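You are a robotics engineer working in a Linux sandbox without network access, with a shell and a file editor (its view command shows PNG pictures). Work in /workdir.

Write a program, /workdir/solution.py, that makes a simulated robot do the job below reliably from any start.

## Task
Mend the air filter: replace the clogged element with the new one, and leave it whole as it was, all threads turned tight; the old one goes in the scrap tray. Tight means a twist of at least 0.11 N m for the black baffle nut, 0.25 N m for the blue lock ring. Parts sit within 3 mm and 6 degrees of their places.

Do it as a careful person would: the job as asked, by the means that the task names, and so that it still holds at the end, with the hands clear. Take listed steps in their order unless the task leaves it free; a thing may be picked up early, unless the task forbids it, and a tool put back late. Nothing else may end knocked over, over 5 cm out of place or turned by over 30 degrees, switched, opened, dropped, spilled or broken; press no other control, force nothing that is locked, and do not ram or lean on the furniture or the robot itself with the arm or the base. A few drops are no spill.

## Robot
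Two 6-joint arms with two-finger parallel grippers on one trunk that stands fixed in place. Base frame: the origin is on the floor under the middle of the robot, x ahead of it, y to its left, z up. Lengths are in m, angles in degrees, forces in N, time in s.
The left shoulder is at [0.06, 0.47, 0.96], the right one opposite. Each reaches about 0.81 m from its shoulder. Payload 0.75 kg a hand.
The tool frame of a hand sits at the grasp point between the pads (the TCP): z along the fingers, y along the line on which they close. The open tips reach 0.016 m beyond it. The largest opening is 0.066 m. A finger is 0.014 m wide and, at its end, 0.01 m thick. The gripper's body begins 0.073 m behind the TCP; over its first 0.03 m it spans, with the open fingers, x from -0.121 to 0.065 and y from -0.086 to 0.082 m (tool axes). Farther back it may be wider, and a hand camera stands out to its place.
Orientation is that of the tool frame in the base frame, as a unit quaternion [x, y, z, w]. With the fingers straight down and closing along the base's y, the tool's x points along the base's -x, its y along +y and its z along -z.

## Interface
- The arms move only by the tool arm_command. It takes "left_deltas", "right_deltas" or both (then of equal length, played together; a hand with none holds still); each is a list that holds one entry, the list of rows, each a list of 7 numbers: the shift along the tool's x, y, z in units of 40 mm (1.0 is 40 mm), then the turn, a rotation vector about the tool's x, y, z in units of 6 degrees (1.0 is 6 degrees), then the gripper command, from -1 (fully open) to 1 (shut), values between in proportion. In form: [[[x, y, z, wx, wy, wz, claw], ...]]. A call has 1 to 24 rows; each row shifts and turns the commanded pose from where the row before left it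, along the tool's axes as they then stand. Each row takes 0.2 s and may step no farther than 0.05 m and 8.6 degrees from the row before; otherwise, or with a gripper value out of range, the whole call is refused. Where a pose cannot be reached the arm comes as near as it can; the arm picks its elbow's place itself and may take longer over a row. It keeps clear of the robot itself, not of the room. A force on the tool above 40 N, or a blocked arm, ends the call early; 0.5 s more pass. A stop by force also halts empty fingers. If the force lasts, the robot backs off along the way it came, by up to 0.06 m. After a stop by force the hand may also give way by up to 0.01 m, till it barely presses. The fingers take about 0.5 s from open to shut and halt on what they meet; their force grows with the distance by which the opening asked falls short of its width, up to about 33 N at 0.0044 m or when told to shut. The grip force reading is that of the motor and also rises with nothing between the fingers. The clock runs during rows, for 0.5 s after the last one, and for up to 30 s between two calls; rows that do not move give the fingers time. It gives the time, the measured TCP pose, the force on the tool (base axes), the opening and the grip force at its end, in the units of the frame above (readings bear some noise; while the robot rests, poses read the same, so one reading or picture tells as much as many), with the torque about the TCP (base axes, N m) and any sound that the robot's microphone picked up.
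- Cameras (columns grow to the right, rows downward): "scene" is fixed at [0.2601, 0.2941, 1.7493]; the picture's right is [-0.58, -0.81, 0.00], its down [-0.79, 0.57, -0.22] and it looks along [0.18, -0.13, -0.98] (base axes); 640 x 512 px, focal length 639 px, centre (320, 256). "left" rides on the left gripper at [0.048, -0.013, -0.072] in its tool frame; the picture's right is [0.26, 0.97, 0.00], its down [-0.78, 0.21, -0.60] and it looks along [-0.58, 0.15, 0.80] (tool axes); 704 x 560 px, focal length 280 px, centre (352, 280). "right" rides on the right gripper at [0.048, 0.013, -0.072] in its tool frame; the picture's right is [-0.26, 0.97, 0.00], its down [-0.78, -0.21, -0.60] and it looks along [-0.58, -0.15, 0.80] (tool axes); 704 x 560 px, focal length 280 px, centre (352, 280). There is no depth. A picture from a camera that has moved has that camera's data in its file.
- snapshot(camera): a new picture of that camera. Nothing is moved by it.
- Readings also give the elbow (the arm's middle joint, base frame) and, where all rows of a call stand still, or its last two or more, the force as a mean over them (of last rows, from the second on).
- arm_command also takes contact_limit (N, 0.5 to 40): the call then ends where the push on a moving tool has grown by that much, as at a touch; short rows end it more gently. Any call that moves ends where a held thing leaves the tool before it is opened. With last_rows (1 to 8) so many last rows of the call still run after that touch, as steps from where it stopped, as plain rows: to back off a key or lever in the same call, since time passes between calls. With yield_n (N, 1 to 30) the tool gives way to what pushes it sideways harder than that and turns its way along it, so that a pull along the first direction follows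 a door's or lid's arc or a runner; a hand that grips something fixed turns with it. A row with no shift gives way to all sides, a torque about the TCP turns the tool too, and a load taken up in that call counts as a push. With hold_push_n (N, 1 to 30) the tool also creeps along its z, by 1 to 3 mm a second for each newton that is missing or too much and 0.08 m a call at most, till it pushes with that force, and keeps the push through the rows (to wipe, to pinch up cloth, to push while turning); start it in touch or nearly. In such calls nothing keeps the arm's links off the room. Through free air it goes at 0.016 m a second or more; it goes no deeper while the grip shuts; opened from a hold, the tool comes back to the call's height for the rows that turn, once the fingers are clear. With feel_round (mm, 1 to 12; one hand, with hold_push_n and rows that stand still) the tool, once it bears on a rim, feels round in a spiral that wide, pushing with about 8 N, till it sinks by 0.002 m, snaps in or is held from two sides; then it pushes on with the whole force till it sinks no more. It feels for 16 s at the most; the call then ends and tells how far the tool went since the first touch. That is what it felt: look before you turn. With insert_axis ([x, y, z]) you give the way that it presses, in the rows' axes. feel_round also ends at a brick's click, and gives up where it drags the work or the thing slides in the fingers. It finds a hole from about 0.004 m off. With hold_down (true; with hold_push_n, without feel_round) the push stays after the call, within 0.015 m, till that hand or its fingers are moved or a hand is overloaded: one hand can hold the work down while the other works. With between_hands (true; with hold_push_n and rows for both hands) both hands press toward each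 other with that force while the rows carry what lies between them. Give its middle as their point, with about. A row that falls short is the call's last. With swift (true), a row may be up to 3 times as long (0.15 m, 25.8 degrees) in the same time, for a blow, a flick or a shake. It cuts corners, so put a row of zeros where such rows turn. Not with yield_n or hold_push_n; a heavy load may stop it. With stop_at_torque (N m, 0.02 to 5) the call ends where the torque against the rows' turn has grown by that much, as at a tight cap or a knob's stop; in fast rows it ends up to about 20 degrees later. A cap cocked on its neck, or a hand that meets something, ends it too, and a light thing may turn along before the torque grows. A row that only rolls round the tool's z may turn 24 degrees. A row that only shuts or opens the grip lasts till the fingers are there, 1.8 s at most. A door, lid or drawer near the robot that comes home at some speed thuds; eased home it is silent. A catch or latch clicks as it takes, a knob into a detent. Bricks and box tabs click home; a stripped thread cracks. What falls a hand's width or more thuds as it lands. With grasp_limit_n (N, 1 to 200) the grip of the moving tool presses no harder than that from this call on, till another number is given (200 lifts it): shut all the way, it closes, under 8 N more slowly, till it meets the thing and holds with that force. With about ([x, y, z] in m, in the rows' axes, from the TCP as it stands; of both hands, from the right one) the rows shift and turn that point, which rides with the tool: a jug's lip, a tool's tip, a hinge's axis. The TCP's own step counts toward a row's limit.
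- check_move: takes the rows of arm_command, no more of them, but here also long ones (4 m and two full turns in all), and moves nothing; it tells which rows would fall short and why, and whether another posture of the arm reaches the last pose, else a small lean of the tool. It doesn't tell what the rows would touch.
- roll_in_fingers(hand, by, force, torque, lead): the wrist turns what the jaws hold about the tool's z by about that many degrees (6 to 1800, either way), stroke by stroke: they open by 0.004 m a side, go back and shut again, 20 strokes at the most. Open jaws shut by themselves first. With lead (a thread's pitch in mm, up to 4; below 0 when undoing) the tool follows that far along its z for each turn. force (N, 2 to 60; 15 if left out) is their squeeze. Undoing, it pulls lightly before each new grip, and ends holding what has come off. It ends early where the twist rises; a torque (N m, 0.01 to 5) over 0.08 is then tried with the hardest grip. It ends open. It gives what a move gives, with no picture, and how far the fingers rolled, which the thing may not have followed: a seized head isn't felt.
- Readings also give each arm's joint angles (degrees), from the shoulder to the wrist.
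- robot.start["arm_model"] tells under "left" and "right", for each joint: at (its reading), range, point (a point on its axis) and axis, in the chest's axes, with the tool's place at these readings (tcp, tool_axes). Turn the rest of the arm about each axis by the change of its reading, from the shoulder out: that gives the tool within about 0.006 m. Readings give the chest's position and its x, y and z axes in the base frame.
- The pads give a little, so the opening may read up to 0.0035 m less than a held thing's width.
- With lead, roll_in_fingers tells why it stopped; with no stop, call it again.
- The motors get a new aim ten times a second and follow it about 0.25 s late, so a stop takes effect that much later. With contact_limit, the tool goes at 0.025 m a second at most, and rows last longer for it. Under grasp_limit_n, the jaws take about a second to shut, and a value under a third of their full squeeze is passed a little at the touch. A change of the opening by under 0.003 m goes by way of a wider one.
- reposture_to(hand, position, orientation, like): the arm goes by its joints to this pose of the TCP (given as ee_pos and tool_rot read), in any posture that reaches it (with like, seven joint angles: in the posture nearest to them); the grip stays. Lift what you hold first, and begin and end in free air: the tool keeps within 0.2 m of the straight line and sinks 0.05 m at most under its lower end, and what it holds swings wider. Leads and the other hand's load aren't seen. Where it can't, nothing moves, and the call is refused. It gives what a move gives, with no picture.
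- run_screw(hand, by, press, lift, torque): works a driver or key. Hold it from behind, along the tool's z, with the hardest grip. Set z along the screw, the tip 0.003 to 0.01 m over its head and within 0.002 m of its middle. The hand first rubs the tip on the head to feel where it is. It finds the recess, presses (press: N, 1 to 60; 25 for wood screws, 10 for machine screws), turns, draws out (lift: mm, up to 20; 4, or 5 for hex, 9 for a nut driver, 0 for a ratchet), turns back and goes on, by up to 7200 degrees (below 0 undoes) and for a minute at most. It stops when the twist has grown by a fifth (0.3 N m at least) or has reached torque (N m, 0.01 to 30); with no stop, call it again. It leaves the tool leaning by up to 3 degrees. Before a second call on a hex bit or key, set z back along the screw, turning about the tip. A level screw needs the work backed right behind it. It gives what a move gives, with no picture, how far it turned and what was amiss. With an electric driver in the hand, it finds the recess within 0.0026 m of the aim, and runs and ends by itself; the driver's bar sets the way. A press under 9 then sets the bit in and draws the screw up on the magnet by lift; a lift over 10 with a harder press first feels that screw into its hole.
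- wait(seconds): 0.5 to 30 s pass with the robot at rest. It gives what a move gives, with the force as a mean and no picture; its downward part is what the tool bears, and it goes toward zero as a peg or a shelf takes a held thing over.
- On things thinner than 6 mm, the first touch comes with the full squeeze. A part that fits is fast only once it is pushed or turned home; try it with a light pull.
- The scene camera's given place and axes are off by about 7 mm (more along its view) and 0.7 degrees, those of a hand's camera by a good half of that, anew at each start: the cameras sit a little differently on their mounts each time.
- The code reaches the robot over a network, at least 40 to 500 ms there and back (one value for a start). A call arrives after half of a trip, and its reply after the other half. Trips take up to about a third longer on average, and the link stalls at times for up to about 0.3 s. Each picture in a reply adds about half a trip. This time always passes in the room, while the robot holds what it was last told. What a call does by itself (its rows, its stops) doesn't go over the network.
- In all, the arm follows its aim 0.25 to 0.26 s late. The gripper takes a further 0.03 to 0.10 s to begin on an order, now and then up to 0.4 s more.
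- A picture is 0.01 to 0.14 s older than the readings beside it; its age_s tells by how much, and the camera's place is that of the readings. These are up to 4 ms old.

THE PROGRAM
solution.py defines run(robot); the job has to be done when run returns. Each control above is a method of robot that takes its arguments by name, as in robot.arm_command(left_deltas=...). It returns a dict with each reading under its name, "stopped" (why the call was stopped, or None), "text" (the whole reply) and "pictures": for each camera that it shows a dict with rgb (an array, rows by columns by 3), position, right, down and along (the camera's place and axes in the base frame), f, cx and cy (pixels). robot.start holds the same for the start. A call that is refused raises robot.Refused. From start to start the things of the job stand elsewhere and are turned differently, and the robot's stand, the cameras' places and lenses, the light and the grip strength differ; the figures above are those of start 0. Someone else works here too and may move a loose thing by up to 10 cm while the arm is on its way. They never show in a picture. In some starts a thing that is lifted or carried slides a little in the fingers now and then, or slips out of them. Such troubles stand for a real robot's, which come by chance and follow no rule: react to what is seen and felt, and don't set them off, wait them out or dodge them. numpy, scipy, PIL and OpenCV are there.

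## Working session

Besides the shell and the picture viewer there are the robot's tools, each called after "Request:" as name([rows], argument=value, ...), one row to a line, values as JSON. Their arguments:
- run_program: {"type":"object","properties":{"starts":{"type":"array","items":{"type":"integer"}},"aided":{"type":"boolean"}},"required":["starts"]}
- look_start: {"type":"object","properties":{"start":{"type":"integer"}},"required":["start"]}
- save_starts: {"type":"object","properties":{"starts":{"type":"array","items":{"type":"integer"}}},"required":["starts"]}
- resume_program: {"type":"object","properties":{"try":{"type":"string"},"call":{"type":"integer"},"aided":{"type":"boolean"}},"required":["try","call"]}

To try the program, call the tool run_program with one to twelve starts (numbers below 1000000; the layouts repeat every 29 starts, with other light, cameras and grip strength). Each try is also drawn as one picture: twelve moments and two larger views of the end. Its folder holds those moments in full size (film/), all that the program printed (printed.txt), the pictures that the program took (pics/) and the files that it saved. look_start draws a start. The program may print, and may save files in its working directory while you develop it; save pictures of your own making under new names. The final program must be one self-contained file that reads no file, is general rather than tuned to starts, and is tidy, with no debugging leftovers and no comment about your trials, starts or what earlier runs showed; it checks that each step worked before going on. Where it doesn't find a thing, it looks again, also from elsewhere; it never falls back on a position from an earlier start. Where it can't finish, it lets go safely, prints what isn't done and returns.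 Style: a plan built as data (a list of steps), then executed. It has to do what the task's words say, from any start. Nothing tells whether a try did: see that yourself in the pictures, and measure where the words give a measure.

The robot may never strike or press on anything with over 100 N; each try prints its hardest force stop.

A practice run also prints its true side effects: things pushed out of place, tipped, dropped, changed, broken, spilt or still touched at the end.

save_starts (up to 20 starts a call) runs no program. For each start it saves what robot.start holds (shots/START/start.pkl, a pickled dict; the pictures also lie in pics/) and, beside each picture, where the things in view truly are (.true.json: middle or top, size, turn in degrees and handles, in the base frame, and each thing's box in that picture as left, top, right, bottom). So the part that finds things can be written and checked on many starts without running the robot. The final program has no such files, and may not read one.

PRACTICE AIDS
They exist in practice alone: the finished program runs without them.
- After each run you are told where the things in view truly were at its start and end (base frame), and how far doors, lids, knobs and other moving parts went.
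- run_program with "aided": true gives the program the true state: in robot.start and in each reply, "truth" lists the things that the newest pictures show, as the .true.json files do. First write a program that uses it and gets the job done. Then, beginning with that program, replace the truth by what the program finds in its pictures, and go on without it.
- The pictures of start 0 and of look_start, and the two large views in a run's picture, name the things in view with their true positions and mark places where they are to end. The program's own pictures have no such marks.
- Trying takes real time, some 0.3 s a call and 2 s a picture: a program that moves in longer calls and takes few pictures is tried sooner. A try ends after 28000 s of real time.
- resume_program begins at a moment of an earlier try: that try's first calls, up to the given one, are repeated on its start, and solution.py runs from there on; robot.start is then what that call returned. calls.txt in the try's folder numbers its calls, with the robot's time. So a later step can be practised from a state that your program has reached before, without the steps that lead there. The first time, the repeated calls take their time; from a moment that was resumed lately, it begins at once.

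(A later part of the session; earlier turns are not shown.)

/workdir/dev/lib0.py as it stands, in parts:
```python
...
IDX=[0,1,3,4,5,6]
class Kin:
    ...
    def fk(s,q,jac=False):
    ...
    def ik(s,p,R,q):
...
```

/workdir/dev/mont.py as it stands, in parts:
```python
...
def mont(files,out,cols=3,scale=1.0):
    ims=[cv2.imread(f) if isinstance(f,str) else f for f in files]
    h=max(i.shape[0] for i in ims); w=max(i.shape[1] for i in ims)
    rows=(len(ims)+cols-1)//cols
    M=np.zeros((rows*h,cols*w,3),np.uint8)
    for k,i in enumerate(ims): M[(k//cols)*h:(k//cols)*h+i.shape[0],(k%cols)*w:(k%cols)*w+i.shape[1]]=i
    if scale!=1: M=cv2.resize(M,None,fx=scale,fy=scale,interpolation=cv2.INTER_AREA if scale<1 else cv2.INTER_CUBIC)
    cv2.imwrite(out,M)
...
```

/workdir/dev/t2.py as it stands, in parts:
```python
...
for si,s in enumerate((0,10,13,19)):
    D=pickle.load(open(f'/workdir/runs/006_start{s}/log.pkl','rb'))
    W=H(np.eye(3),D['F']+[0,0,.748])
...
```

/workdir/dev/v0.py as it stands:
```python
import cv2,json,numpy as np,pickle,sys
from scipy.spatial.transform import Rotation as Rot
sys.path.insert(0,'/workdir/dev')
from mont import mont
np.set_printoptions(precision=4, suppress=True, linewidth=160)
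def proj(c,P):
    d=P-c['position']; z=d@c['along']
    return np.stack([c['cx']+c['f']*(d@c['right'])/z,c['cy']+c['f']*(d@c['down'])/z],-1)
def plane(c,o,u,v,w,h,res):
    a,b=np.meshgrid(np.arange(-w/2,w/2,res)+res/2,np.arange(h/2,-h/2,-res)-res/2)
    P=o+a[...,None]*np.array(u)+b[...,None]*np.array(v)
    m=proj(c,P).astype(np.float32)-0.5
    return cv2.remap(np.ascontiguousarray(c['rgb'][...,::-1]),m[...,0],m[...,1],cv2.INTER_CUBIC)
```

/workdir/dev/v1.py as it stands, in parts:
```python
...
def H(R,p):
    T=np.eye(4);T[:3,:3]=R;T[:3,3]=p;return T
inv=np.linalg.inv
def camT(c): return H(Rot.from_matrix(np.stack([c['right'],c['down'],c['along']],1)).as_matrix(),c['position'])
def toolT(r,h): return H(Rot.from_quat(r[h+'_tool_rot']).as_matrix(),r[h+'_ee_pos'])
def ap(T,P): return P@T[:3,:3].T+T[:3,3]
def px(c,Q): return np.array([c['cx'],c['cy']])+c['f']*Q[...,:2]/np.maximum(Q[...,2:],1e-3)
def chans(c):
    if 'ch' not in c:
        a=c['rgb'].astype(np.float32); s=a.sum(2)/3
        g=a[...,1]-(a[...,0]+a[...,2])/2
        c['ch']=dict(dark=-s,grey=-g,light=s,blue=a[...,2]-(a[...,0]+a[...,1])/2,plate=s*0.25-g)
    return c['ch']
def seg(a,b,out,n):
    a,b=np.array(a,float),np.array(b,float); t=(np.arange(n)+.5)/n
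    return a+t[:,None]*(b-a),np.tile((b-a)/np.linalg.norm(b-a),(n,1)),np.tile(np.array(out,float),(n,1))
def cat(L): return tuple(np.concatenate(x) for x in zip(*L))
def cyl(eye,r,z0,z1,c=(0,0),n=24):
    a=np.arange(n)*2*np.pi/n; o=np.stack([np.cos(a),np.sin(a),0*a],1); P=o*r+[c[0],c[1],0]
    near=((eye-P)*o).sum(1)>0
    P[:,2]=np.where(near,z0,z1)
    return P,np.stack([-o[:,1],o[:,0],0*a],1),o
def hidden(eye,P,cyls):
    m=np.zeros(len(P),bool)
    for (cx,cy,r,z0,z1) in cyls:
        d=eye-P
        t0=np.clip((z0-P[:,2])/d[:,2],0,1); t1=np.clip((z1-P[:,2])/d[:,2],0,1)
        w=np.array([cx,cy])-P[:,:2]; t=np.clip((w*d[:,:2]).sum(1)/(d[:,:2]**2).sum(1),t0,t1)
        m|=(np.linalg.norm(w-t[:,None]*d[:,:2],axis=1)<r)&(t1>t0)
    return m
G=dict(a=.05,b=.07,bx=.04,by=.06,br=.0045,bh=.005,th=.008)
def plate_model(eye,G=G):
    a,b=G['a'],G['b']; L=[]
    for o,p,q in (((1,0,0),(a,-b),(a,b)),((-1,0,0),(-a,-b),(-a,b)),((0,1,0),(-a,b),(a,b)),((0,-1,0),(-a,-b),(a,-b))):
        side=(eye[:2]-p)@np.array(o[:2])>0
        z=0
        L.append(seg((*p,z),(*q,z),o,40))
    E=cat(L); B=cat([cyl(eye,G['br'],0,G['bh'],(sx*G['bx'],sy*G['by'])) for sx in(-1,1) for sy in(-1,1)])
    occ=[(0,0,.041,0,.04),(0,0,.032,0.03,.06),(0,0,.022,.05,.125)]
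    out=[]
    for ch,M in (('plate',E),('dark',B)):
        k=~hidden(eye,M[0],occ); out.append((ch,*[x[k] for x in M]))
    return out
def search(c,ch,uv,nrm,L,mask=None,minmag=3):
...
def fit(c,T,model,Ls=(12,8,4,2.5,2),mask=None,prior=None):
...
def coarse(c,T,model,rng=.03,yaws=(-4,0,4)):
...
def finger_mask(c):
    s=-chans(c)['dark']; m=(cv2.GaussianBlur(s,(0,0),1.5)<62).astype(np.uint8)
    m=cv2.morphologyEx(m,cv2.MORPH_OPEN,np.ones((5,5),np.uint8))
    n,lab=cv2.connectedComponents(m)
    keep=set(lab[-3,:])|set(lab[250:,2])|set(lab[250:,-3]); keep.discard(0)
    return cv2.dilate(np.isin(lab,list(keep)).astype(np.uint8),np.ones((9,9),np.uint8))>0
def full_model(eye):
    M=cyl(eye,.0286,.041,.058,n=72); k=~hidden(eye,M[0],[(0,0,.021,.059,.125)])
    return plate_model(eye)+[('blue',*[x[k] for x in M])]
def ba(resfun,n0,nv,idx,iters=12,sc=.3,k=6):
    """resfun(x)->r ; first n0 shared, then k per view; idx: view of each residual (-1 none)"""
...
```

```bash
cd /workdir/dev; python3 - <<'E'
s=open('t2.py').read()
s=s[:s.index("names=[")]+'''
pickle.dump(obs,open('obs.pkl','wb'))
'''
exec(s)
E
cat > t3.py <<'E'
from v1 import *
obs=pickle.load(open('obs.pkl','rb'))
names=['b','bx','by','br','bh','rr','rz1','rz0']; NS=7
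def unpack(x): return dict(zip(names,x[:len(names)])),x[len(names):len(names)+4*NS].reshape(4,NS),x[len(names)+4*NS:].reshape(-1,6)
def res(x,wt):
    g,bias,ps=unpack(x); out=[]
    for (si,k,c,T,I),d in zip(obs,ps):
        P=I['P'].copy(); gi=I['g']; k1,fs,dcx,dcy=bias[si][3:]
        m=gi==0; P[m,1]*=1+g['b']/70
        m=gi==1; cen=np.sign(P[m,:2])*[.04,.06]; P[m,:2]=np.sign(cen)*[.04+g['bx']/1e3,.06+g['by']/1e3]+(P[m,:2]-cen)*(1+g['br']/4.5); P[m,2]*=1+g['bh']/5
        m=gi==2; P[m,:2]*=1+g['rr']/28.6; P[m,2]+=np.where(P[m,2]>.05,g['rz1'],g['rz0'])/1e3
        Q=ap(T@H(Rot.from_rotvec(d[3:]/100).as_matrix(),d[:3]/1e3),P); u=Q[:,:2]/Q[:,2:]
        u=u*(1+k1/100*(u**2).sum(1))[:,None]*c['f']*(1+fs/100)+[c['cx']+dcx,c['cy']+dcy]
        out.append(((u-I['U'])*I['N']).sum(1)+bias[si][gi])
    return np.concatenate(out+[np.array([g[n]*.01 for n in names]),(bias*wt).ravel()])
n0=len(names)+4*NS; r=res(np.zeros(n0+6*len(obs)),1)
idx=np.concatenate([np.full(len(o[4]['P']),j) for j,o in enumerate(obs)]); idx=np.r_[idx,np.full(len(r)-len(idx),-1)]
for wt in ([.3,.3,.3,.01,.01,.01,.01],[.3,.3,.3,.01,.01,100,100]):
    x,r,sd=ba(lambda x:res(x,np.array(wt)),n0,len(obs),idx)
    g,b,ps=unpack(x); print({k:round(float(v),3) for k,v in g.items()}); print(sd[:15].round(2)); print(b.round(2),np.median(abs(r)))
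ims=[]
for s in (0,10,13,19):
    D=pickle.load(open(f'/workdir/runs/006_start{s}/log.pkl','rb')); o=[o for o in obs if o[0]==(0,10,13,19).index(s) and o[1]==3][0]
    c=D['log'][3]['pic']; u=px(c,ap(o[3],np.array([-.04,.06,0]))).astype(int)
    im=cv2.resize(np.ascontiguousarray(c['rgb'][max(0,u[1]-25):u[1]+25,u[0]-25:u[0]+25,::-1]),None,fx=9,fy=9,interpolation=cv2.INTER_NEAREST); ims.append(im)
mont(ims,'m1.png',4)
E
time python3 t3.py
```

```text
{'b': 0.003, 'bx': -0.607, 'by': -0.378, 'br': 0.709, 'bh': 0.045, 'rr': 0.315, 'rz1': 0.036, 'rz0': 0.286}
[0.01 0.02 0.03 0.02 0.04 0.05 0.07 0.06 0.03 0.03 0.08 0.12 0.2  0.15 0.51]
[[ 0.04 -0.79  0.61 -0.94 -1.26  0.08  2.02]
 [-0.09 -0.64  0.5  -0.85 -1.58  0.73 -0.2 ]
 [-0.26 -0.52  0.51 -0.71 -1.61  0.3  -0.84]
 [-0.02 -0.75  0.52 -0.89 -1.75  0.42  0.05]] 0.1339647135207382
{'b': -0.022, 'bx': -0.613, 'by': -0.408, 'br': 0.715, 'bh': 0.062, 'rr': 0.298, 'rz1': 0.018, 'rz0': 0.302}
[0.01 0.02 0.03 0.02 0.04 0.05 0.07 0.06 0.03 0.03 0.08 0.09 0.16 0.   0.  ]
[[ 0.04 -0.81  0.56 -0.62 -1.72  0.    0.  ]
 [-0.11 -0.65  0.51 -0.88 -1.54  0.   -0.  ]
 [-0.28 -0.54  0.54 -0.87 -1.54  0.   -0.  ]
 [-0.04 -0.76  0.52 -0.88 -1.78  0.   -0.  ]] 0.13457479301404596
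real	0m22.245s
user	0m26.260s
sys	0m1.398s
```

View /workdir/dev/m1.png

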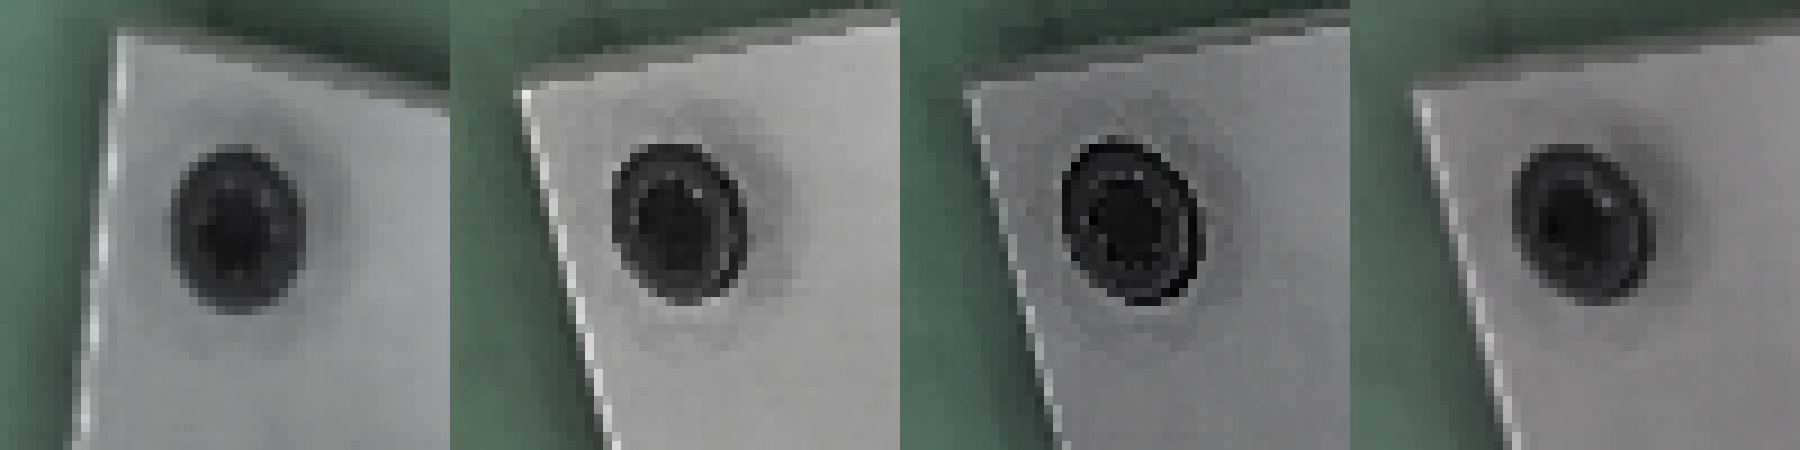

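```bash
cd /workdir/dev; cat > t3.py <<'E'
from v1 import *
import v1
G.update(bx=.0395,by=.0595,br=.005)
names=['b','bx','by','br','bh','rr','rz1','rz0','zc','brt','k1','fs']; NS=3
def model(eye): return [((CH if ch=='plate' else ch),*m) for ch,*m in full_model(eye)]
for CH in ('grey','ratio'):
    obs0=pickle.load(open('obs.pkl','rb')); obs=[]
    for si,s in enumerate((0,10,13,19)):
        D=pickle.load(open(f'/workdir/runs/006_start{s}/log.pkl','rb'))
        for o in obs0:
            if o[0]==si:
                c=D['log'][o[1]]['pic']; ch=chans(c); ch['ratio']=ch['grey']/(ch['light']+10)*110
                T,info=fit(c,o[3],model,(3,2.5),mask=finger_mask(c)); obs.append((*o[:3],T,info))
    def unpack(x): return dict(zip(names,x[:len(names)])),x[len(names):len(names)+4*NS].reshape(4,NS),x[len(names)+4*NS:].reshape(-1,6)
    def res(x,fix):
        g,bias,ps=unpack(x); out=[]
        for (si,k,c,T,I),d in zip(obs,ps):
            P=I['P'].copy(); gi=I['g']
            m=gi==0; P[m,1]*=1+g['b']/70; P[m,2]+=g['zc']/1e3
            m=gi==1; cen=np.sign(P[m,:2])*[.0395,.0595]; P[m,:2]=np.sign(cen)*[.0395+g['bx']/1e3,.0595+g['by']/1e3]+(P[m,:2]-cen)*(1+(g['br']+g['brt']*P[m,2:]/.005)/5); P[m,2]*=1+g['bh']/5
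            m=gi==2; P[m,:2]*=1+g['rr']/28.6; P[m,2]+=np.where(P[m,2]>.05,g['rz1'],g['rz0'])/1e3
            Q=ap(T@H(Rot.from_rotvec(d[3:]/100).as_matrix(),d[:3]/1e3),P); u=Q[:,:2]/Q[:,2:]
            u=u*(1+g['k1']/100*(u**2).sum(1))[:,None]*c['f']*(1+g['fs']/100)+[c['cx'],c['cy']]
            out.append(((u-I['U'])*I['N']).sum(1)+bias[si][gi])
        return np.concatenate(out+[np.array([g[n]*(100 if n in fix else .01) for n in names]),(bias*3).ravel()])
    n0=len(names)+4*NS; r=res(np.zeros(n0+6*len(obs)),[])
    idx=np.concatenate([np.full(len(o[4]['P']),j) for j,o in enumerate(obs)]); idx=np.r_[idx,np.full(len(r)-len(idx),-1)]
    for fix in ([],['k1','fs']):
        x,r,sd=ba(lambda x:res(x,fix),n0,len(obs),idx)
        g,b,ps=unpack(x); print(CH,{k:round(float(v),2) for k,v in g.items()}); print(b.round(2).tolist(),np.median(abs(r)))
E
time python3 t3.py
```

```text
grey {'b': -0.02, 'bx': -0.45, 'by': -0.43, 'br': -0.02, 'bh': -1.16, 'rr': 0.45, 'rz1': -1.17, 'rz0': -0.96, 'zc': -1.21, 'brt': 0.01, 'k1': -0.35, 'fs': -0.56}
[[0.25, -0.39, 0.06], [0.0, -0.24, 0.1], [-0.13, -0.13, 0.08], [0.05, -0.32, 0.07]] 0.11124779199654196
grey {'b': -0.03, 'bx': -0.46, 'by': -0.43, 'br': -0.03, 'bh': -1.15, 'rr': 0.54, 'rz1': -1.24, 'rz0': -0.88, 'zc': -1.23, 'brt': 0.02, 'k1': -0.0, 'fs': 0.0}
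[[0.25, -0.39, 0.02], [0.0, -0.24, 0.06], [-0.13, -0.13, 0.05], [0.05, -0.33, 0.03]] 0.1126064847479872
ratio {'b': 0.03, 'bx': -0.47, 'by': -0.46, 'br': -0.03, 'bh': -1.14, 'rr': 0.43, 'rz1': -1.22, 'rz0': -0.89, 'zc': -1.33, 'brt': 0.01, 'k1': -0.4, 'fs': -0.82}
[[0.19, -0.38, 0.07], [-0.01, -0.23, 0.08], [-0.23, -0.12, 0.07], [0.21, -0.32, 0.07]] 0.09734956849396503
ratio {'b': 0.01, 'bx': -0.5, 'by': -0.5, 'br': -0.04, 'bh': -1.13, 'rr': 0.53, 'rz1': -1.31, 'rz0': -0.78, 'zc': -1.34, 'brt': 0.03, 'k1': 0.0, 'fs': -0.0}
[[0.15, -0.39, 0.02], [-0.05, -0.24, 0.03], [-0.27, -0.13, 0.02], [0.17, -0.34, 0.02]] 0.09927804359653711
real	0m50.228s
user	0m57.365s
sys	0m3.094s
```

```bash
cd /workdir/dev; python3 - <<'E'
s=open('v1.py').read()
s=s.replace("G=dict(a=.05,b=.07,bx=.04,by=.06,br=.0045,bh=.005,th=.008)","G=dict(a=.05,b=.07,bx=.039,by=.059,br=.0048,bh=.0132,th=.008)")
s=s.replace("z=0\n        L.append","z=.008\n        L.append").replace("cyl(eye,G['br'],0,G['bh']","cyl(eye,G['br'],.0093,G['bh']")
s=s.replace("occ=[(0,0,.041,0,.04),(0,0,.032,0.03,.06),(0,0,.022,.05,.125)]","occ=[(0,0,.041,0,.048),(0,0,.032,0.04,.068),(0,0,.022,.06,.133)]")
s=s.replace("cyl(eye,.0286,.041,.058,n=72); k=~hidden(eye,M[0],[(0,0,.021,.059,.125)])","cyl(eye,.0291,.0494,.066,n=72); k=~hidden(eye,M[0],[(0,0,.021,.067,.133)])")
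s=s.replace("plate=s*0.25-g)","plate=-g/(s+10)*110)")
open('v1.py','w').write(s)
E
cat > t4.py <<'E'
from v1 import *
from lib0 import Kin,IDX
from scipy.optimize import least_squares
out={}
for s in (0,10,13,19):
    D=pickle.load(open(f'/workdir/runs/006_start{s}/log.pkl','rb'))
    W=H(np.eye(3),D['F']+[0,0,.74]); K=Kin(D['start'],'left'); obs=[]
    for k,l in enumerate(D['log']):
        if l['h']!='left': continue
        c=l['pic']; T=inv(camT(c))@W; m=finger_mask(c)
        T=coarse(c,T,plate_model); T,info=fit(c,T,plate_model,mask=m); T,info=fit(c,T,full_model,(3,2.5),mask=m)
        rd=toolT(l['r'],'left'); q=np.array(l['r']['left_joint angles'])[IDX]; q=K.ik(rd[:3,3],rd[:3,:3],q); qc=K.ik(*l['cmd'],q)
        obs.append(dict(k=k,C=W@inv(T),q=q,qc=qc,rd=rd,X=inv(rd)@camT(c),cov=info['cov']))
    X0=obs[0]['X']
    def V(x): return H(Rot.from_rotvec(x[3:],degrees=True).as_matrix(),x[:3]/1e3)
    def res(x):
        r=[]
        for o in obs:
            p,R=K.fk(o['q']+x[:6]); Tm=V(np.r_[x[12:15],0,0,0])@H(R,p)
            Tt=o['C']@inv(V(x[6:12])@X0)
            r+=[*(Tt-Tm)[:3,3]*1e3,*Rot.from_matrix(Tt[:3,:3]@Tm[:3,:3].T).as_rotvec(degrees=True)*3]
        return np.r_[r,x[:6]/3*.5,x[6:9]/4*.5,x[9:12]/.4*.5,x[12:15]/.5]
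    o=least_squares(res,np.zeros(15),loss='soft_l1')
    print(s,'dq',o.x[:6].round(2),'X',o.x[6:12].round(2),o.x[12:].round(2),'X0',X0[:3,3])
    r=o.fun[:6*len(obs)].reshape(-1,6)/[1,1,1,3,3,3]
    print(' rms',r.std(0).round(2))
    if s in(0,19):
      for ob,rr in zip(obs,r):
        Tt=ob['C']@inv(V(o.x[6:12])@X0); qt=K.ik(Tt[:3,3],Tt[:3,:3],ob['q'])
        print('  ',ob['k'],rr.round(2),'qt-q',(qt-ob['q']).round(2),'qc-q',(ob['qc']-ob['q']).round(1))
    out[s]=(obs,V(o.x[6:12])@X0)
pickle.dump(out,open('obs4.pkl','wb'))
E
python3 t4.py | sed 's/  */ /g'
```

```text
0 dq [-1.05 0.05 -0.11 2.53 0.31 -1.44] X [-1.25 -0.88 0.48 -0.22 0.35 0.03] [ 0.07 0.01 -0.01] X0 [ 0.048 -0.0132 -0.0722]
 rms [0.27 0.32 0.32 0.11 0.1 0.06]
 0 [-0.13 -0.16 -0.65 -0.01 -0.18 -0. ] qt-q [-1. -1.43 2.95 2.39 -1.42 -1.52] qc-q [ 0.4 1.1 -0. -0.2 -1.2 -3. ]
 1 [ 0.05 -0.07 -0.04 0.03 0.02 0.05] qt-q [-1.05 0.14 -0.27 2.51 0.41 -1.38] qc-q [ 0.3 4.5 -10.8 -0.1 4.3 -2.7]
 2 [ 0.04 -0.32 0.01 0.12 0.13 0.05] qt-q [-1.02 0.34 -0.65 2.5 0.73 -1.35] qc-q [ 0.4 3.2 -8.1 -0.1 3.2 -2.7]
 3 [-0.05 0.22 0.02 -0.01 0.1 0.05] qt-q [-1.1 0.1 -0.2 2.59 0.43 -1.44] qc-q [ 0.3 3.6 -9.2 0.1 3.5 -3. ]
 4 [-0.2 -0.08 0.06 0. -0.09 0.02] qt-q [-1.02 -0.06 0.08 2.47 0.15 -1.39] qc-q [ 0.2 4.1 -9.9 0.3 4.2 -3.2]
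 5 [-0.06 -0.07 0.13 -0.01 0.05 0.02] qt-q [-1.06 0.1 -0.23 2.56 0.41 -1.43] qc-q [ 0.3 4.1 -9.9 0.2 3.8 -2.4]
 6 [ 0.06 -0.1 -0.01 0.11 0.03 0.04] qt-q [-1.03 0.19 -0.37 2.45 0.51 -1.37] qc-q [ 0.2 4.3 -9.8 0.2 4.1 -2.5]
 7 [-0.42 -0.35 0.19 0.03 -0.18 -0.1 ] qt-q [-0.95 -0.12 0.17 2.39 0.08 -1.45] qc-q [ 0.2 4.4 -9.8 0.3 4. -2.7]
 8 [-0.06 0.33 0.3 -0.12 -0.01 -0.1 ] qt-q [-1.11 -0.1 0.11 2.62 0.16 -1.61] qc-q [ 0.2 4.4 -9.8 0.4 4. -2.6]
 9 [ 0.19 -0.26 0.23 0.06 0.09 0.05] qt-q [-1.05 0.27 -0.57 2.54 0.64 -1.38] qc-q [ 0.2 4.6 -10.5 0. 4.3 -2.8]
 10 [-0.09 -0.15 0.36 0.06 0.09 0.04] qt-q [-1.04 0.18 -0.41 2.54 0.59 -1.39] qc-q [ 0.2 4.6 -10.3 0.1 4.2 -2.8]
 11 [ 0.07 -0.03 0.05 0.1 0.15 0.04] qt-q [-1.06 0.29 -0.56 2.53 0.7 -1.39] qc-q [ 0.2 4.7 -10.3 0. 4.3 -2.7]
 12 [ 0.23 -0.17 0.09 0.11 0.14 0.07] qt-q [-1.05 0.35 -0.68 2.52 0.75 -1.36] qc-q [ 0.2 4.6 -10.1 0. 4.1 -2.7]
 13 [ 0.16 0.22 -0.02 -0.05 0.05 -0.03] qt-q [-1.11 0.08 -0.17 2.6 0.35 -1.54] qc-q [ 0.2 4.6 -10. 0. 4.2 -2.8]
 14 [ 0.46 -0.22 0.05 -0.01 -0.08 -0.02] qt-q [-1.05 0.14 -0.3 2.49 0.33 -1.46] qc-q [ 0.3 4.7 -10. -0. 3.9 -2.8]
 15 [-0.25 0.12 0.15 -0.16 -0.11 -0.06] qt-q [-1.08 -1.02 1.97 2.58 -0.88 -1.57] qc-q [ 0.3 0.9 0. -0. -0.9 -2.7]
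 16 [-0.28 0.28 0.11 0.04 -0.05 0.01] qt-q [-1.04 -0.06 0.05 2.47 0.23 -1.42] qc-q [ 0.2 2.5 -6.5 -0. 2.3 -2.8]
 17 [ 0.15 -0.51 -0.02 0.12 0. 0.01] qt-q [-0.98 0.25 -0.49 2.43 0.54 -1.36] qc-q [ 0.3 7.1 -12.1 -0. 5. -2.7]
 18 [ 0.01 0.58 0.13 -0.09 -0.06 0.02] qt-q [-1.12 -0.17 0.27 2.56 0.05 -1.5 ] qc-q [ 0.3 6.4 -10.6 -0. 4.2 -2.6]
 19 [ 0.85 0.11 -0.93 -0.15 0.06 -0.17] qt-q [-1.18 0.24 -0.24 2.69 0.24 -1.79] qc-q [-0. 2.6 -5.3 0.1 1. -2.9]
 20 [-0.26 0.92 -0.69 -0.3 -0.07 -0.03] qt-q [-1.25 -0.09 0.3 2.82 -0.14 -1.83] qc-q [ 0. 4.2 -5.3 0.1 1.6 -2.8]
10 dq [ 0.19 -0.16 -0.21 -0.13 0.17 4.35] X [ 3.78 2.03 0.54 -0.29 -0.12 -0.06] [ 0. -0.07 -0. ] X0 [ 0.0482 -0.0129 -0.0722]
 rms [0.23 0.36 0.12 0.12 0.09 0.04]
13 dq [ 1.61 0.06 -0.44 -3.41 -0.54 1.97] X [-3.93 1. -0.04 -0.06 0.4 -0.03] [-0.01 -0.21 0. ] X0 [ 0.0482 -0.0128 -0.072 ]
 rms [0.52 0.29 0.28 0.08 0.08 0.04]
19 dq [ 2.52 0.42 -0.12 -6.22 -1.4 -0.51] X [ 0.24 3.85 -0.68 0.31 0.23 0.01] [-0. -0.19 -0.01] X0 [ 0.0483 -0.0132 -0.0718]
 rms [0.43 0.31 0.25 0.07 0.07 0.07]
 0 [-0.92 0.06 -0.5 -0.02 -0.16 -0.06] qt-q [ 2.65 0.11 0.56 -6.33 -1.86 -0.41] qc-q [-0.1 0.6 -0.9 -0. 0.5 -0.2]
 1 [-0.04 0.37 -0.12 0.03 -0.08 -0.03] qt-q [ 2.54 0.35 0.05 -6.3 -1.51 -0.5 ] qc-q [-0. -0. 0.7 -0.1 -0.3 -0. ]
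 2 [ 0.05 0.09 -0.23 -0.01 0.08 -0.05] qt-q [ 2.5 0.49 -0.19 -6.15 -1.35 -0.6 ] qc-q [-0. 0.3 0.5 0.1 -0.1 -0.1]
 3 [ 0.45 -0.29 -0.01 0.14 0.02 0.08] qt-q [ 2.54 0.7 -0.6 -6.28 -1.06 -0.44] qc-q [ 0. -0. 0.4 -0. -0.3 0.2]
 4 [ 0.06 -0.14 0.51 0.14 -0.04 0.07] qt-q [ 2.58 0.56 -0.44 -6.33 -1.11 -0.39] qc-q [ 0.1 -0.2 0.4 -0. -0. -0.1]
 5 [ 0.5 -0.23 0.17 0.06 0.04 0.01] qt-q [ 2.51 0.64 -0.53 -6.22 -1.13 -0.54] qc-q [ 0.1 -0.1 0.3 0. -0.5 0.2]
 6 [ 0.14 -0.19 0.04 -0.04 0.05 -0.05] qt-q [ 2.51 0.52 -0.29 -6.15 -1.32 -0.6 ] qc-q [ 0. -0.2 0.5 0.2 -0.6 0.2]
 7 [ 0.16 -0.19 0.14 -0.01 0.07 0.13] qt-q [ 2.51 0.56 -0.38 -6.15 -1.21 -0.42] qc-q [ 0. -0.2 0.5 0.1 -0.5 0.4]
 8 [ 0.11 -0.26 0.18 0.04 -0. 0.09] qt-q [ 2.56 0.55 -0.37 -6.25 -1.23 -0.4 ] qc-q [ 0.1 -0.3 0.6 -0.1 -0.5 0.4]
 9 [-0.07 0.14 -0.03 0.01 0.01 -0.05] qt-q [ 2.53 0.43 -0.12 -6.21 -1.39 -0.56] qc-q [ 0.1 -0.3 0.5 -0. -0.3 -0.1]
 10 [-0.11 0.18 -0.1 -0.01 0. -0.04] qt-q [ 2.53 0.41 -0.06 -6.21 -1.44 -0.54] qc-q [ 0.1 -0.3 0.5 -0. -0.3 -0.1]
 11 [-0.06 0.16 -0.06 -0.05 -0.07 -0.05] qt-q [ 2.54 0.34 0.04 -6.25 -1.56 -0.53] qc-q [ 0.1 -0.4 0.6 -0.1 -0.5 -0.1]
 12 [ 0.09 0.08 -0.02 -0.01 -0.01 -0.05] qt-q [ 2.52 0.44 -0.14 -6.22 -1.41 -0.56] qc-q [ 0.1 -0.4 0.6 -0.1 -0.4 -0.1]
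 13 [-0.03 0.08 -0.1 0.01 -0.04 -0.07] qt-q [ 2.54 0.42 -0.09 -6.25 -1.44 -0.55] qc-q [ 0.1 -0.4 0.6 -0.1 -0.5 -0.1]
 14 [-0.04 0.07 -0.03 0.07 0. -0.04] qt-q [ 2.55 0.48 -0.21 -6.26 -1.31 -0.53] qc-q [ 0.1 -0.4 0.6 -0.1 -0.5 -0.1]
 15 [ 0.71 0.48 0.18 0.02 0.08 -0.07] qt-q [ 2.43 0.58 -0.44 -6.17 -1.17 -0.7 ] qc-q [ 0. -0.3 0.9 -0.1 -0.8 -0.1]
 16 [-0.1 -0.61 -0.05 0.14 0.02 0.07] qt-q [ 2.62 0.64 -0.47 -6.28 -1.12 -0.36] qc-q [ 0.1 -2. 0.9 -0.1 -0.7 0.1]
 17 [-0.29 0.39 0.58 -0.1 -0.09 0.09] qt-q [ 2.53 0.21 0.16 -6.22 -1.58 -0.4 ] qc-q [-0.1 0.1 0.3 -0.1 -0.6 -0.2]
 18 [ 0.72 -0.4 0.07 0.04 0.11 -0.02] qt-q [ 2.47 0.73 -0.67 -6.14 -1.06 -0.63] qc-q [ 0.1 0.2 -0. -0.1 -0.3 0.1]
 19 [-0.97 -0.81 -0.26 -0.05 -0.01 -0.06] qt-q [ 2.69 0.41 -0.04 -6.19 -1.48 -0.4 ] qc-q [ 0.1 -1.7 0.6 0. -0.4 -0.3]
 20 [-0.69 0.11 -0.35 -0.14 -0.07 0.15] qt-q [ 2.57 0.32 0.14 -6.18 -1.68 -0.32] qc-q [ 0. 0.4 0.9 -0.1 -0.7 -0.1]
```

```bash
cd /workdir/dev; python3 - <<'E'
from v1 import *
D=pickle.load(open(f'/workdir/runs/006_start13/log.pkl','rb')); ims=[]
for k in (9,10,11,12):
    l=D['log'][k]; print(l['r']['left_opening'])
    im=l['pic']['rgb'][150:400,150:550,::-1]; im=(255*(im/255)**.55).astype(np.uint8)
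    im=cv2.resize(im,None,fx=2.4,fy=2.4,interpolation=cv2.INTER_CUBIC)
    for x in range(150,550,50): cv2.putText(im,str(x),(int((x-150)*2.4),12),0,.45,(0,0,255)); cv2.line(im,(int((x-150)*2.4),0),(int((x-150)*2.4),20),(0,0,255))
    for y in range(200,400,50): cv2.putText(im,str(y),(0,int((y-150)*2.4)),0,.45,(0,0,255)); cv2.line(im,(0,int((y-150)*2.4)),(30,int((y-150)*2.4)),(0,0,255))
    ims.append(im)
mont(ims,'m1.png',2)
E
```

```text
0.0662
0.05
0.0326
0.0171
```

View /workdir/dev/m1.png

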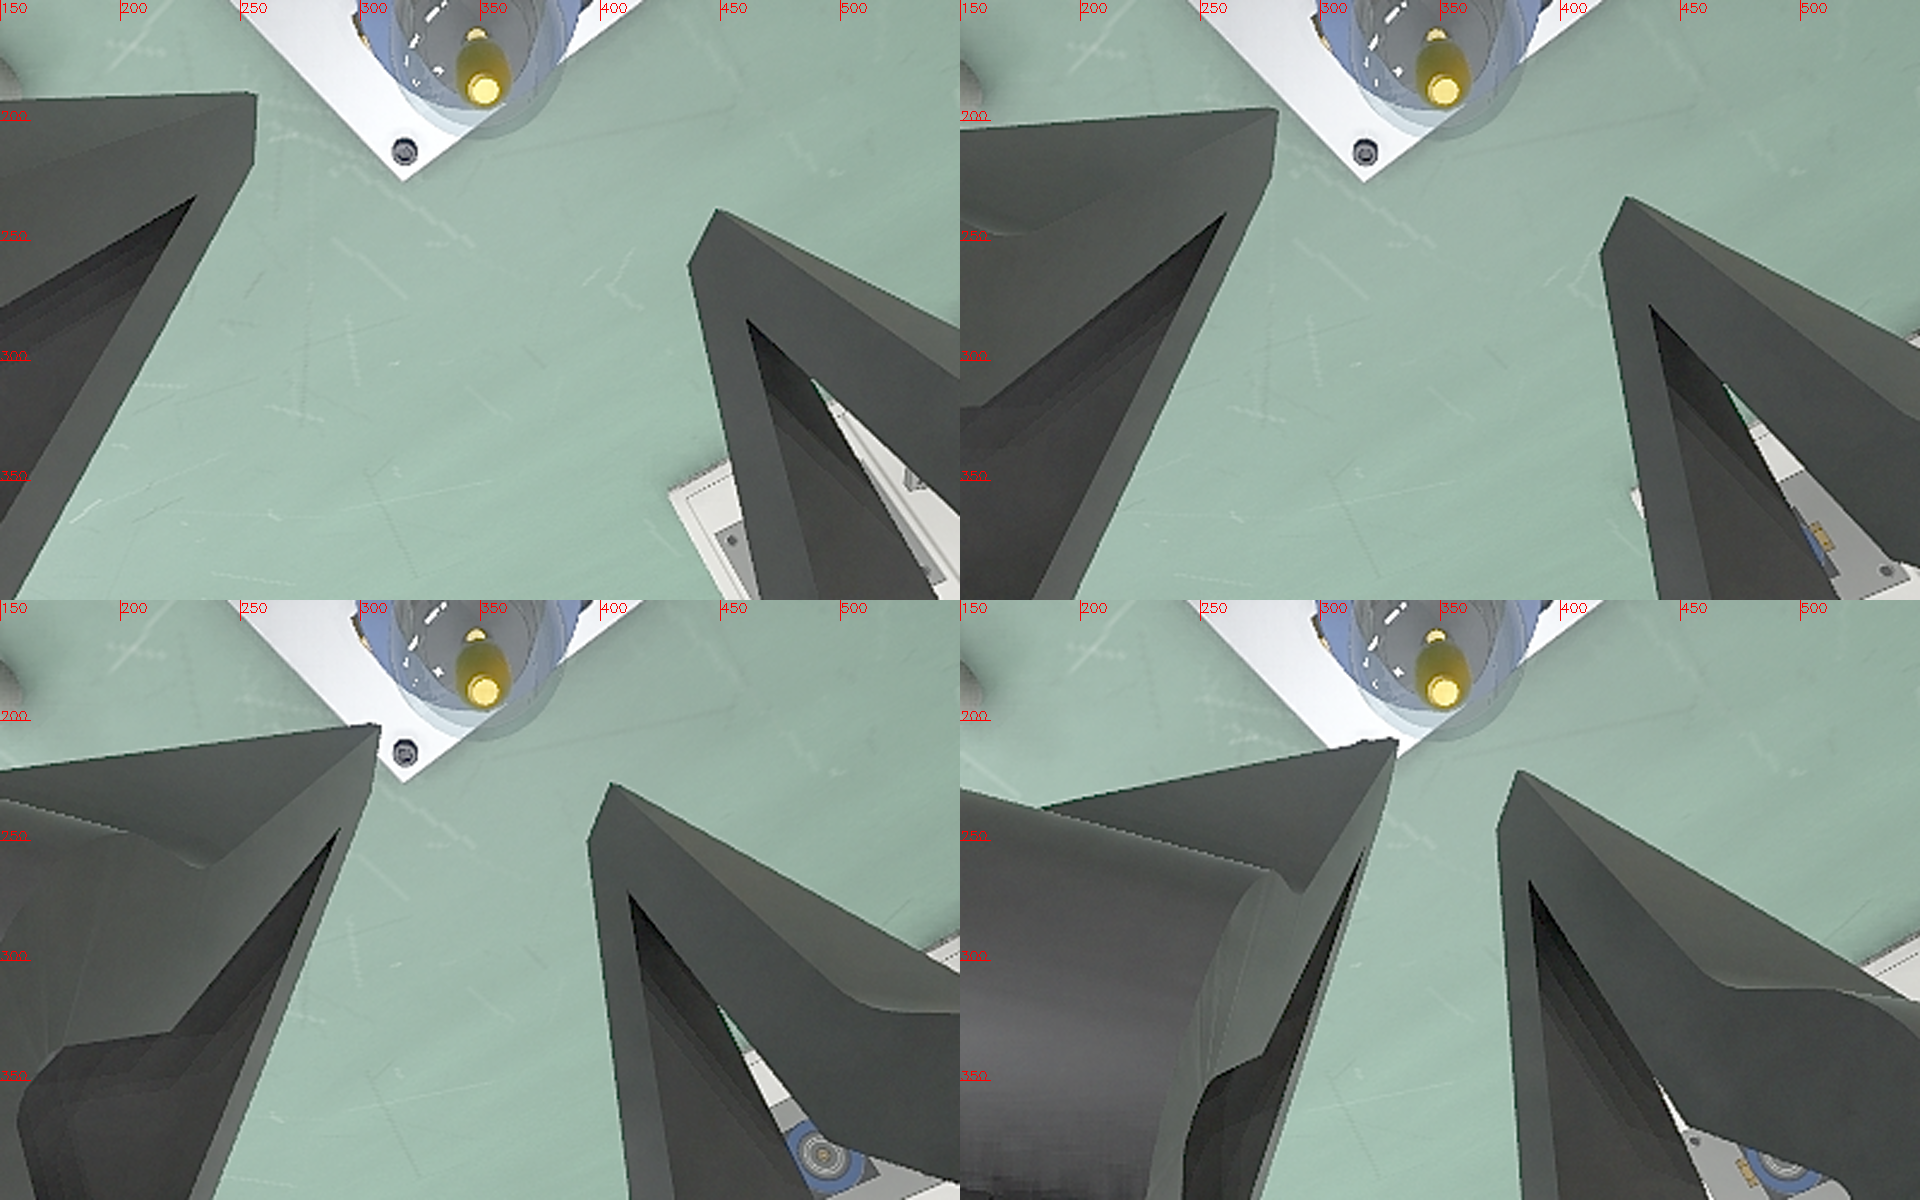

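```bash
cd /workdir/dev; cat > t5.py <<'E'
from v1 import *
from scipy.optimize import least_squares
O4=pickle.load(open('obs4.pkl','rb'))
D=pickle.load(open(f'/workdir/runs/006_start13/log.pkl','rb')); X=O4[13][1]
def ray(c,u): return X[:3,:3]@np.array([(u[0]-352)/279.9,(u[1]-280)/279.9,1])
f=lambda x,y:(150+x/2.4,150+y/2.4)
for nm,u,sg in (('L+',f(257,94),-1),('L-',f(254,163),-1),('Llow',f(20,590),-1),('R+',f(718,209),1),('R-',f(688,265),1),('Rlow',f(758,595),1)):
    d=ray(0,u); t=(sg*.0331-X[1,3])/d[1]; print(nm,(X[:3,3]+t*d)*1e3)
E
python3 t5.py
```

```text
L+ [  8.3014 -33.1     15.5343]
L- [ -2.0336 -33.1     16.3706]
Llow [ -8.913  -33.1    -44.5768]
R+ [ 8.2258 33.1    15.8318]
R- [-1.9064 33.1    16.0485]
Rlow [-12.7538  33.1    -32.7408]
```

```bash
cd /workdir/dev; cat > t5.py <<'E'
from v1 import *
O4=pickle.load(open('obs4.pkl','rb'))
def V(x): return H(Rot.from_rotvec(x[3:],degrees=True).as_matrix(),x[:3]/1e3)
g0=dict(xp=8.3,xm=-2.,y0=0.,sm=.22,xo=8.3,yo=2.,sxo=.25,syo=.35)
def lines(g,op):
    L=[]
    for sg in(-1,1):
        y=op/2+g['y0']/1e3
        a=np.array([g['xp']/1e3,sg*y,.016]); b=np.array([g['xm']/1e3,sg*y,.016])
        L.append(seg(a+.15*(b-a),a+.85*(b-a),(0,0,1),10))
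        d=np.array([-g['sm'],0,-1]); L.append(seg(b+.002*d,b+.04*d,(-1,0,0),40))
        o=np.array([g['xo']/1e3,sg*(y+g['yo']/1e3),.016]); d=np.array([g['sxo'],sg*g['syo'],-1]); L.append(seg(o+.003*d,o+.02*d,(1,0,0),30))
    return L
obs=[]; keys=[]
for s in (0,10,13,19):
    D=pickle.load(open(f'/workdir/runs/006_start{s}/log.pkl','rb'))
    for h,ks in (('left',(1,2,4,8,9,10,11,12,14,19)),('right',(21,22,23,24,25))):
        keys.append((s,h))
        for k in ks:
            l=D['log'][k]; op=l['r'][h+'_opening']
            X=O4[s][1] if h=='left' else inv(toolT(l['r'],h))@camT(l['pic'])
            obs.append(dict(v=len(keys)-1,c=l['pic'],op=op if op<.065 else .0661,X=X))
g=dict(g0); names=list(g0); Xs=[[o['X'] for o in obs if o['v']==v][0] for v in range(len(keys))]
for L in (22,10,5,3,2.5):
    for o in obs:
        M=cat(lines(g,o['op'])); T=inv(Xs[o['v']]); P,Tg,O=M; c=o['c']
        uv=px(c,ap(T,P)); t=px(c,ap(T,P+1e-4*Tg))-uv; n=np.stack([t[:,1],-t[:,0]],1); n/=np.linalg.norm(n,axis=1)[:,None]
        n*=np.sign(((px(c,ap(T,P+1e-4*O))-uv)*n).sum(1))[:,None]
        off,ok,mag=search(c,'dark',uv,n,L,minmag=15); o.update(ok=ok,U=uv+off[:,None]*n,N=n)
    def res(x):
        gg={k:g[k]+x[i]*(.01 if k[0]=='s' else 1) for i,k in enumerate(names)}; ps=x[len(names):].reshape(-1,6); out=[]
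        for o in obs:
            P=cat(lines(gg,o['op']))[0]; out.append(((px(o['c'],ap(inv(V(ps[o['v']])@Xs[o['v']]),P))-o['U'])*o['N']).sum(1)[o['ok']])
        pri=[]
        for v,(s,h) in enumerate(keys):
            if h=='left':
                E=V(ps[v])@Xs[v]; E0=O4[s][1]; pri+=[(E-E0)[0,3]*1e3*1,Rot.from_matrix(E[:3,:3]@E0[:3,:3].T).as_rotvec(degrees=True)[1]*3]
        return np.concatenate(out+[x[:len(names)]*.01,pri])
    r=res(np.zeros(len(names)+6*len(keys))); idx=np.concatenate([np.full(o['ok'].sum(),o['v']) for o in obs])
    idx=np.r_[idx,np.full(len(names),-1),np.repeat([v for v,k in enumerate(keys) if k[1]=='left'],2)]
    x,r,sd=ba(res,len(names),len(keys),idx,iters=6,sc=max(.3,L/5))
    g={k:g[k]+x[i]*(.01 if k[0]=='s' else 1) for i,k in enumerate(names)}; Xs=[V(p)@X for p,X in zip(x[len(names):].reshape(-1,6),Xs)]
    print(L,{k:round(float(v),3) for k,v in g.items()},np.median(abs(r)))
for v,(s,h) in enumerate(keys):
    o=[o for o in obs if o['v']==v][0]; E=Xs[v]; E0=o['X']
    print(s,h,'cam',E[:3,3]*1e3,'d',((E-E0)[:3,3]*1e3).round(2),Rot.from_matrix(E[:3,:3]@E0[:3,:3].T).as_rotvec(degrees=True).round(2), 'tip',((E@inv(E0))@np.array([0,0,.01,1])*1e3).round(2))
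E
time python3 t5.py
```

```text
22 {'xp': -6.768, 'xm': -4.99, 'y0': 1.794, 'sm': 0.158, 'xo': 5.996, 'yo': -0.444, 'sxo': 0.235, 'syo': 0.304} 0.18507374606030336
10 {'xp': 35.318, 'xm': -7.819, 'y0': 1.398, 'sm': 0.125, 'xo': 3.419, 'yo': -0.214, 'sxo': 0.274, 'syo': 0.321} 0.14618400774566132
5 {'xp': -42.334, 'xm': -5.016, 'y0': 1.661, 'sm': 0.162, 'xo': 6.125, 'yo': -0.995, 'sxo': 0.234, 'syo': 0.326} 0.11626363723117956
3 {'xp': -63.636, 'xm': -5.133, 'y0': 1.691, 'sm': 0.165, 'xo': 6.322, 'yo': -0.863, 'sxo': 0.237, 'syo': 0.324} 0.09909347234077767
2.5 {'xp': -62.117, 'xm': -5.16, 'y0': 1.699, 'sm': 0.166, 'xo': 6.301, 'yo': -0.821, 'sxo': 0.235, 'syo': 0.322} 0.09103632911531642
0 left cam [ 46.6252 -11.0419 -75.6365] d [ 0.27  3.28 -3.67] [ 1.98 -0.11  0.8 ] tip [  -0.06   -0.2     6.67 1000.  ]
0 right cam [ 50.8635  11.884  -81.0971] d [ 3.36 -0.18 -7.3 ] [-2.08  1.07 -0.82] tip [   4.78    3.54    3.94 1000.  ]
10 left cam [ 51.2604  -8.5459 -78.1983] d [-0.84  2.71 -6.75] [1.54 0.56 0.5 ] tip [  -0.13    0.07    4.02 1000.  ]
10 right cam [ 46.6661  12.4033 -78.4421] d [-1.5   0.28 -6.35] [-1.78  0.1  -0.83] tip [  -1.5     3.53    4.07 1000.  ]
13 left cam [ 44.0776  -9.1477 -77.0979] d [ 0.32  2.75 -4.7 ] [ 1.59 -0.43  0.65] tip [  -0.42   -0.04    5.26 1000.  ]
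13 right cam [ 47.7166   8.0964 -72.922 ] d [-0.85 -4.82 -0.83] [-1.36  0.52 -0.7 ] tip [  -0.25   -2.27    9.88 1000.  ]
19 left cam [ 48.0008  -7.0564 -75.9391] d [-0.29  1.86 -3.18] [1.18 0.09 0.2 ] tip [  -0.19   -0.02    7.06 1000.  ]
19 right cam [ 49.6757   8.6066 -81.4169] d [ 1.71 -4.12 -9.63] [-1.38  0.3  -0.  ] tip [   2.14   -2.15    0.9  1000.  ]
real	0m24.542s
user	0m26.194s
sys	0m1.387s
```

```bash
cd /workdir/dev; sed -i "s/g0=dict(xp=8.3,xm=-2.,/g0=dict(sy=0.,xm=-2.,/; s/g\['xp'\]\/1e3/g['xm']\/1e3+.0103/; s/d=np.array(\[-g\['sm'\],0,-1\])/d=np.array([-g['sm'],sg*g['sy'],-1])/; s/(1,2,4,8,9,10,11,12,14,19)/(1,2,4,8,9,10,11,12,14,19)/" t5.py; cat >> t5.py <<'E'
i=0
for o in obs[:10]:
    n=o['ok'].sum(); e=np.full(len(o['ok']),np.nan); e[o['ok']]=r[i:i+n]; i+=n
    print(o['op'],np.round([np.nanmedian(p) for p in np.split(e,np.cumsum([10,40,30,10,40]))],2))
E
python3 t5.py
```

```text
22 {'sy': 0.085, 'xm': -2.332, 'y0': 0.096, 'sm': 0.347, 'xo': 7.409, 'yo': 2.366, 'sxo': 0.21, 'syo': 0.408} 0.161156922218483
10 {'sy': 0.101, 'xm': -2.183, 'y0': 0.006, 'sm': 0.367, 'xo': 7.664, 'yo': 2.011, 'sxo': 0.198, 'syo': 0.44} 0.09942412496759989
5 {'sy': 0.1, 'xm': -2.212, 'y0': 0.025, 'sm': 0.364, 'xo': 7.677, 'yo': 1.921, 'sxo': 0.197, 'syo': 0.441} 0.09234930732754396
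3 {'sy': 0.1, 'xm': -2.221, 'y0': 0.032, 'sm': 0.362, 'xo': 7.674, 'yo': 1.906, 'sxo': 0.198, 'syo': 0.44} 0.08837579967402522
2.5 {'sy': 0.099, 'xm': -2.225, 'y0': 0.035, 'sm': 0.362, 'xo': 7.674, 'yo': 1.901, 'sxo': 0.198, 'syo': 0.44} 0.0877243011633889
0 left cam [ 46.5635 -14.452  -70.7769] d [ 0.21 -0.13  1.18] [-0.06 -0.05  0.12] tip [   0.11   -0.13   11.13 1000.  ]
0 right cam [ 51.1658  16.0846 -75.5584] d [ 3.66  4.02 -1.76] [0.25 0.77 0.03] tip [   4.79    3.63    8.81 1000.  ]
10 left cam [ 52.0405 -11.5109 -72.8487] d [-0.06 -0.25 -1.4 ] [-0.12  0.03 -0.12] tip [   0.      0.03    8.6  1000.  ]
10 right cam [ 46.2953  16.2822 -73.6098] d [-1.87  4.16 -1.52] [ 0.52  0.35 -0.11] tip [  -1.39    3.51    8.67 1000.  ]
13 left cam [ 43.6449 -12.143  -72.7456] d [-0.11 -0.24 -0.35] [-0.16 -0.05  0.07] tip [  -0.2    -0.06    9.58 1000.  ]
13 right cam [ 47.8568  10.6958 -68.2189] d [-0.71 -2.22  3.87] [ 0.18  0.5  -0.14] tip [  -0.03   -2.37   14.25 1000.  ]
19 left cam [ 48.2773  -9.4655 -71.4112] d [-0.01 -0.55  1.35] [-0.22  0.02 -0.29] tip [   0.06    0.01   11.33 1000.  ]
19 right cam [ 50.0711  11.6283 -76.5518] d [ 2.11 -1.1  -4.76] [0.29 0.09 0.58] tip [   2.37   -2.      5.24 1000.  ]
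0.0661 [ 0.01 -0.03 -0.02 -0.11  0.02  0.04]
0.0661 [ 0.01 -0.03 -0.02 -0.1   0.02  0.  ]
0.0661 [-0.02 -0.17 -0.08  0.    0.09  0.05]
0.0661 [-0.01 -0.06 -0.13 -0.09 -0.02 -0.07]
0.0661 [ 0.01 -0.02 -0.03 -0.09 -0.02  0.01]
0.0499 [ 0.44  0.26 -0.12  0.08  0.24  0.02]
0.033 [ 0.12  0.03  0.14 -0.12  0.05  0.18]
0.0168 [ 0.3   0.57 -0.1   0.07  0.18  0.19]
0.0661 [ 0.01 -0.03 -0.02 -0.1  -0.01 -0.  ]
0.0661 [ 0.02 -0.   -0.05 -0.05  0.02  0.01]
```

```bash
cd /workdir/dev; cat > t6.py <<'E'
from v1 import *
from lib0 import *
L=pickle.load(open('/workdir/runs/005_start1/log.pkl','rb')); st=pickle.load(open('/workdir/shots/1/start.pkl','rb')); K=Kin(st,'left')
E=[];T1=[];T2=[]
for tag,t,tc,Rc,p,R,q,qc,qm,F,T in L:
    _,_,J=K.fk(q,True); E.append(qc-q); T1.append(J.T@np.r_[F,T]); T2.append(np.r_[J[:3,:3].T@F+J[3:,:3].T@T,J[3:,3:].T@T])
E,T1,T2=map(np.array,(E,T1,T2))
for nm,T in(('full',T1),('split',T2)):
  for j in range(6):
    A=np.c_[E[:,j],np.ones(len(E))]; c=np.linalg.lstsq(A,T[:,j],rcond=None)[0]; A2=np.c_[E,np.ones(len(E))]; c2=np.linalg.lstsq(A2,T[:,j],rcond=None)[0]
    print(nm,j,'Nm/deg %.3f zero %.2f'%(c[0],-c[1]/c[0]),'res %.3f'%(A@c-T[:,j]).std(),'of %.3f'%T[:,j].std(),'| all',c2.round(2),'%.3f'%(A2@c2-T[:,j]).std())
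E
python3 t6.py
```

```text
full 0 Nm/deg -1.191 zero 0.00 res 0.278 of 0.314 | all [-1.12 -0.01 -0.16 -0.1  -0.09 -0.12  0.01] 0.275
full 1 Nm/deg 0.651 zero -0.45 res 1.566 of 1.645 | all [ 2.28 -0.49 -5.61  0.47 -3.37 -2.5   0.86] 0.909
full 2 Nm/deg -5.882 zero 0.57 res 2.095 of 3.340 | all [ 4.37  1.16 -8.78  0.95 -5.7  -4.7   2.3 ] 1.582
full 3 Nm/deg 0.125 zero -0.14 res 0.112 of 0.113 | all [-0.45 -0.01 -0.01 -0.24  0.04 -0.03 -0.  ] 0.102
full 4 Nm/deg 4.593 zero -0.58 res 1.792 of 2.252 | all [ 2.56  1.34 -5.06  0.65 -3.62 -2.82  1.6 ] 0.939
full 5 Nm/deg -0.092 zero 0.05 res 0.024 of 0.030 | all [-0.05 -0.    0.   -0.04 -0.   -0.08 -0.  ] 0.024
split 0 Nm/deg -1.191 zero 0.00 res 0.278 of 0.314 | all [-1.12 -0.01 -0.16 -0.1  -0.09 -0.12  0.01] 0.275
split 1 Nm/deg 0.651 zero -0.45 res 1.566 of 1.645 | all [ 2.28 -0.49 -5.61  0.47 -3.37 -2.5   0.86] 0.909
split 2 Nm/deg -5.882 zero 0.57 res 2.095 of 3.340 | all [ 4.37  1.16 -8.78  0.95 -5.7  -4.7   2.3 ] 1.582
split 3 Nm/deg -0.160 zero -0.11 res 0.036 of 0.040 | all [-0.01 -0.01  0.03 -0.16  0.05  0.04 -0.01] 0.034
split 4 Nm/deg -0.536 zero -0.44 res 0.205 of 0.259 | all [-0.58  0.01  0.51  0.01  0.08  0.49 -0.16] 0.173
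split 5 Nm/deg -0.092 zero 0.05 res 0.024 of 0.030 | all [-0.05 -0.    0.   -0.04 -0.   -0.08 -0.  ] 0.024
```

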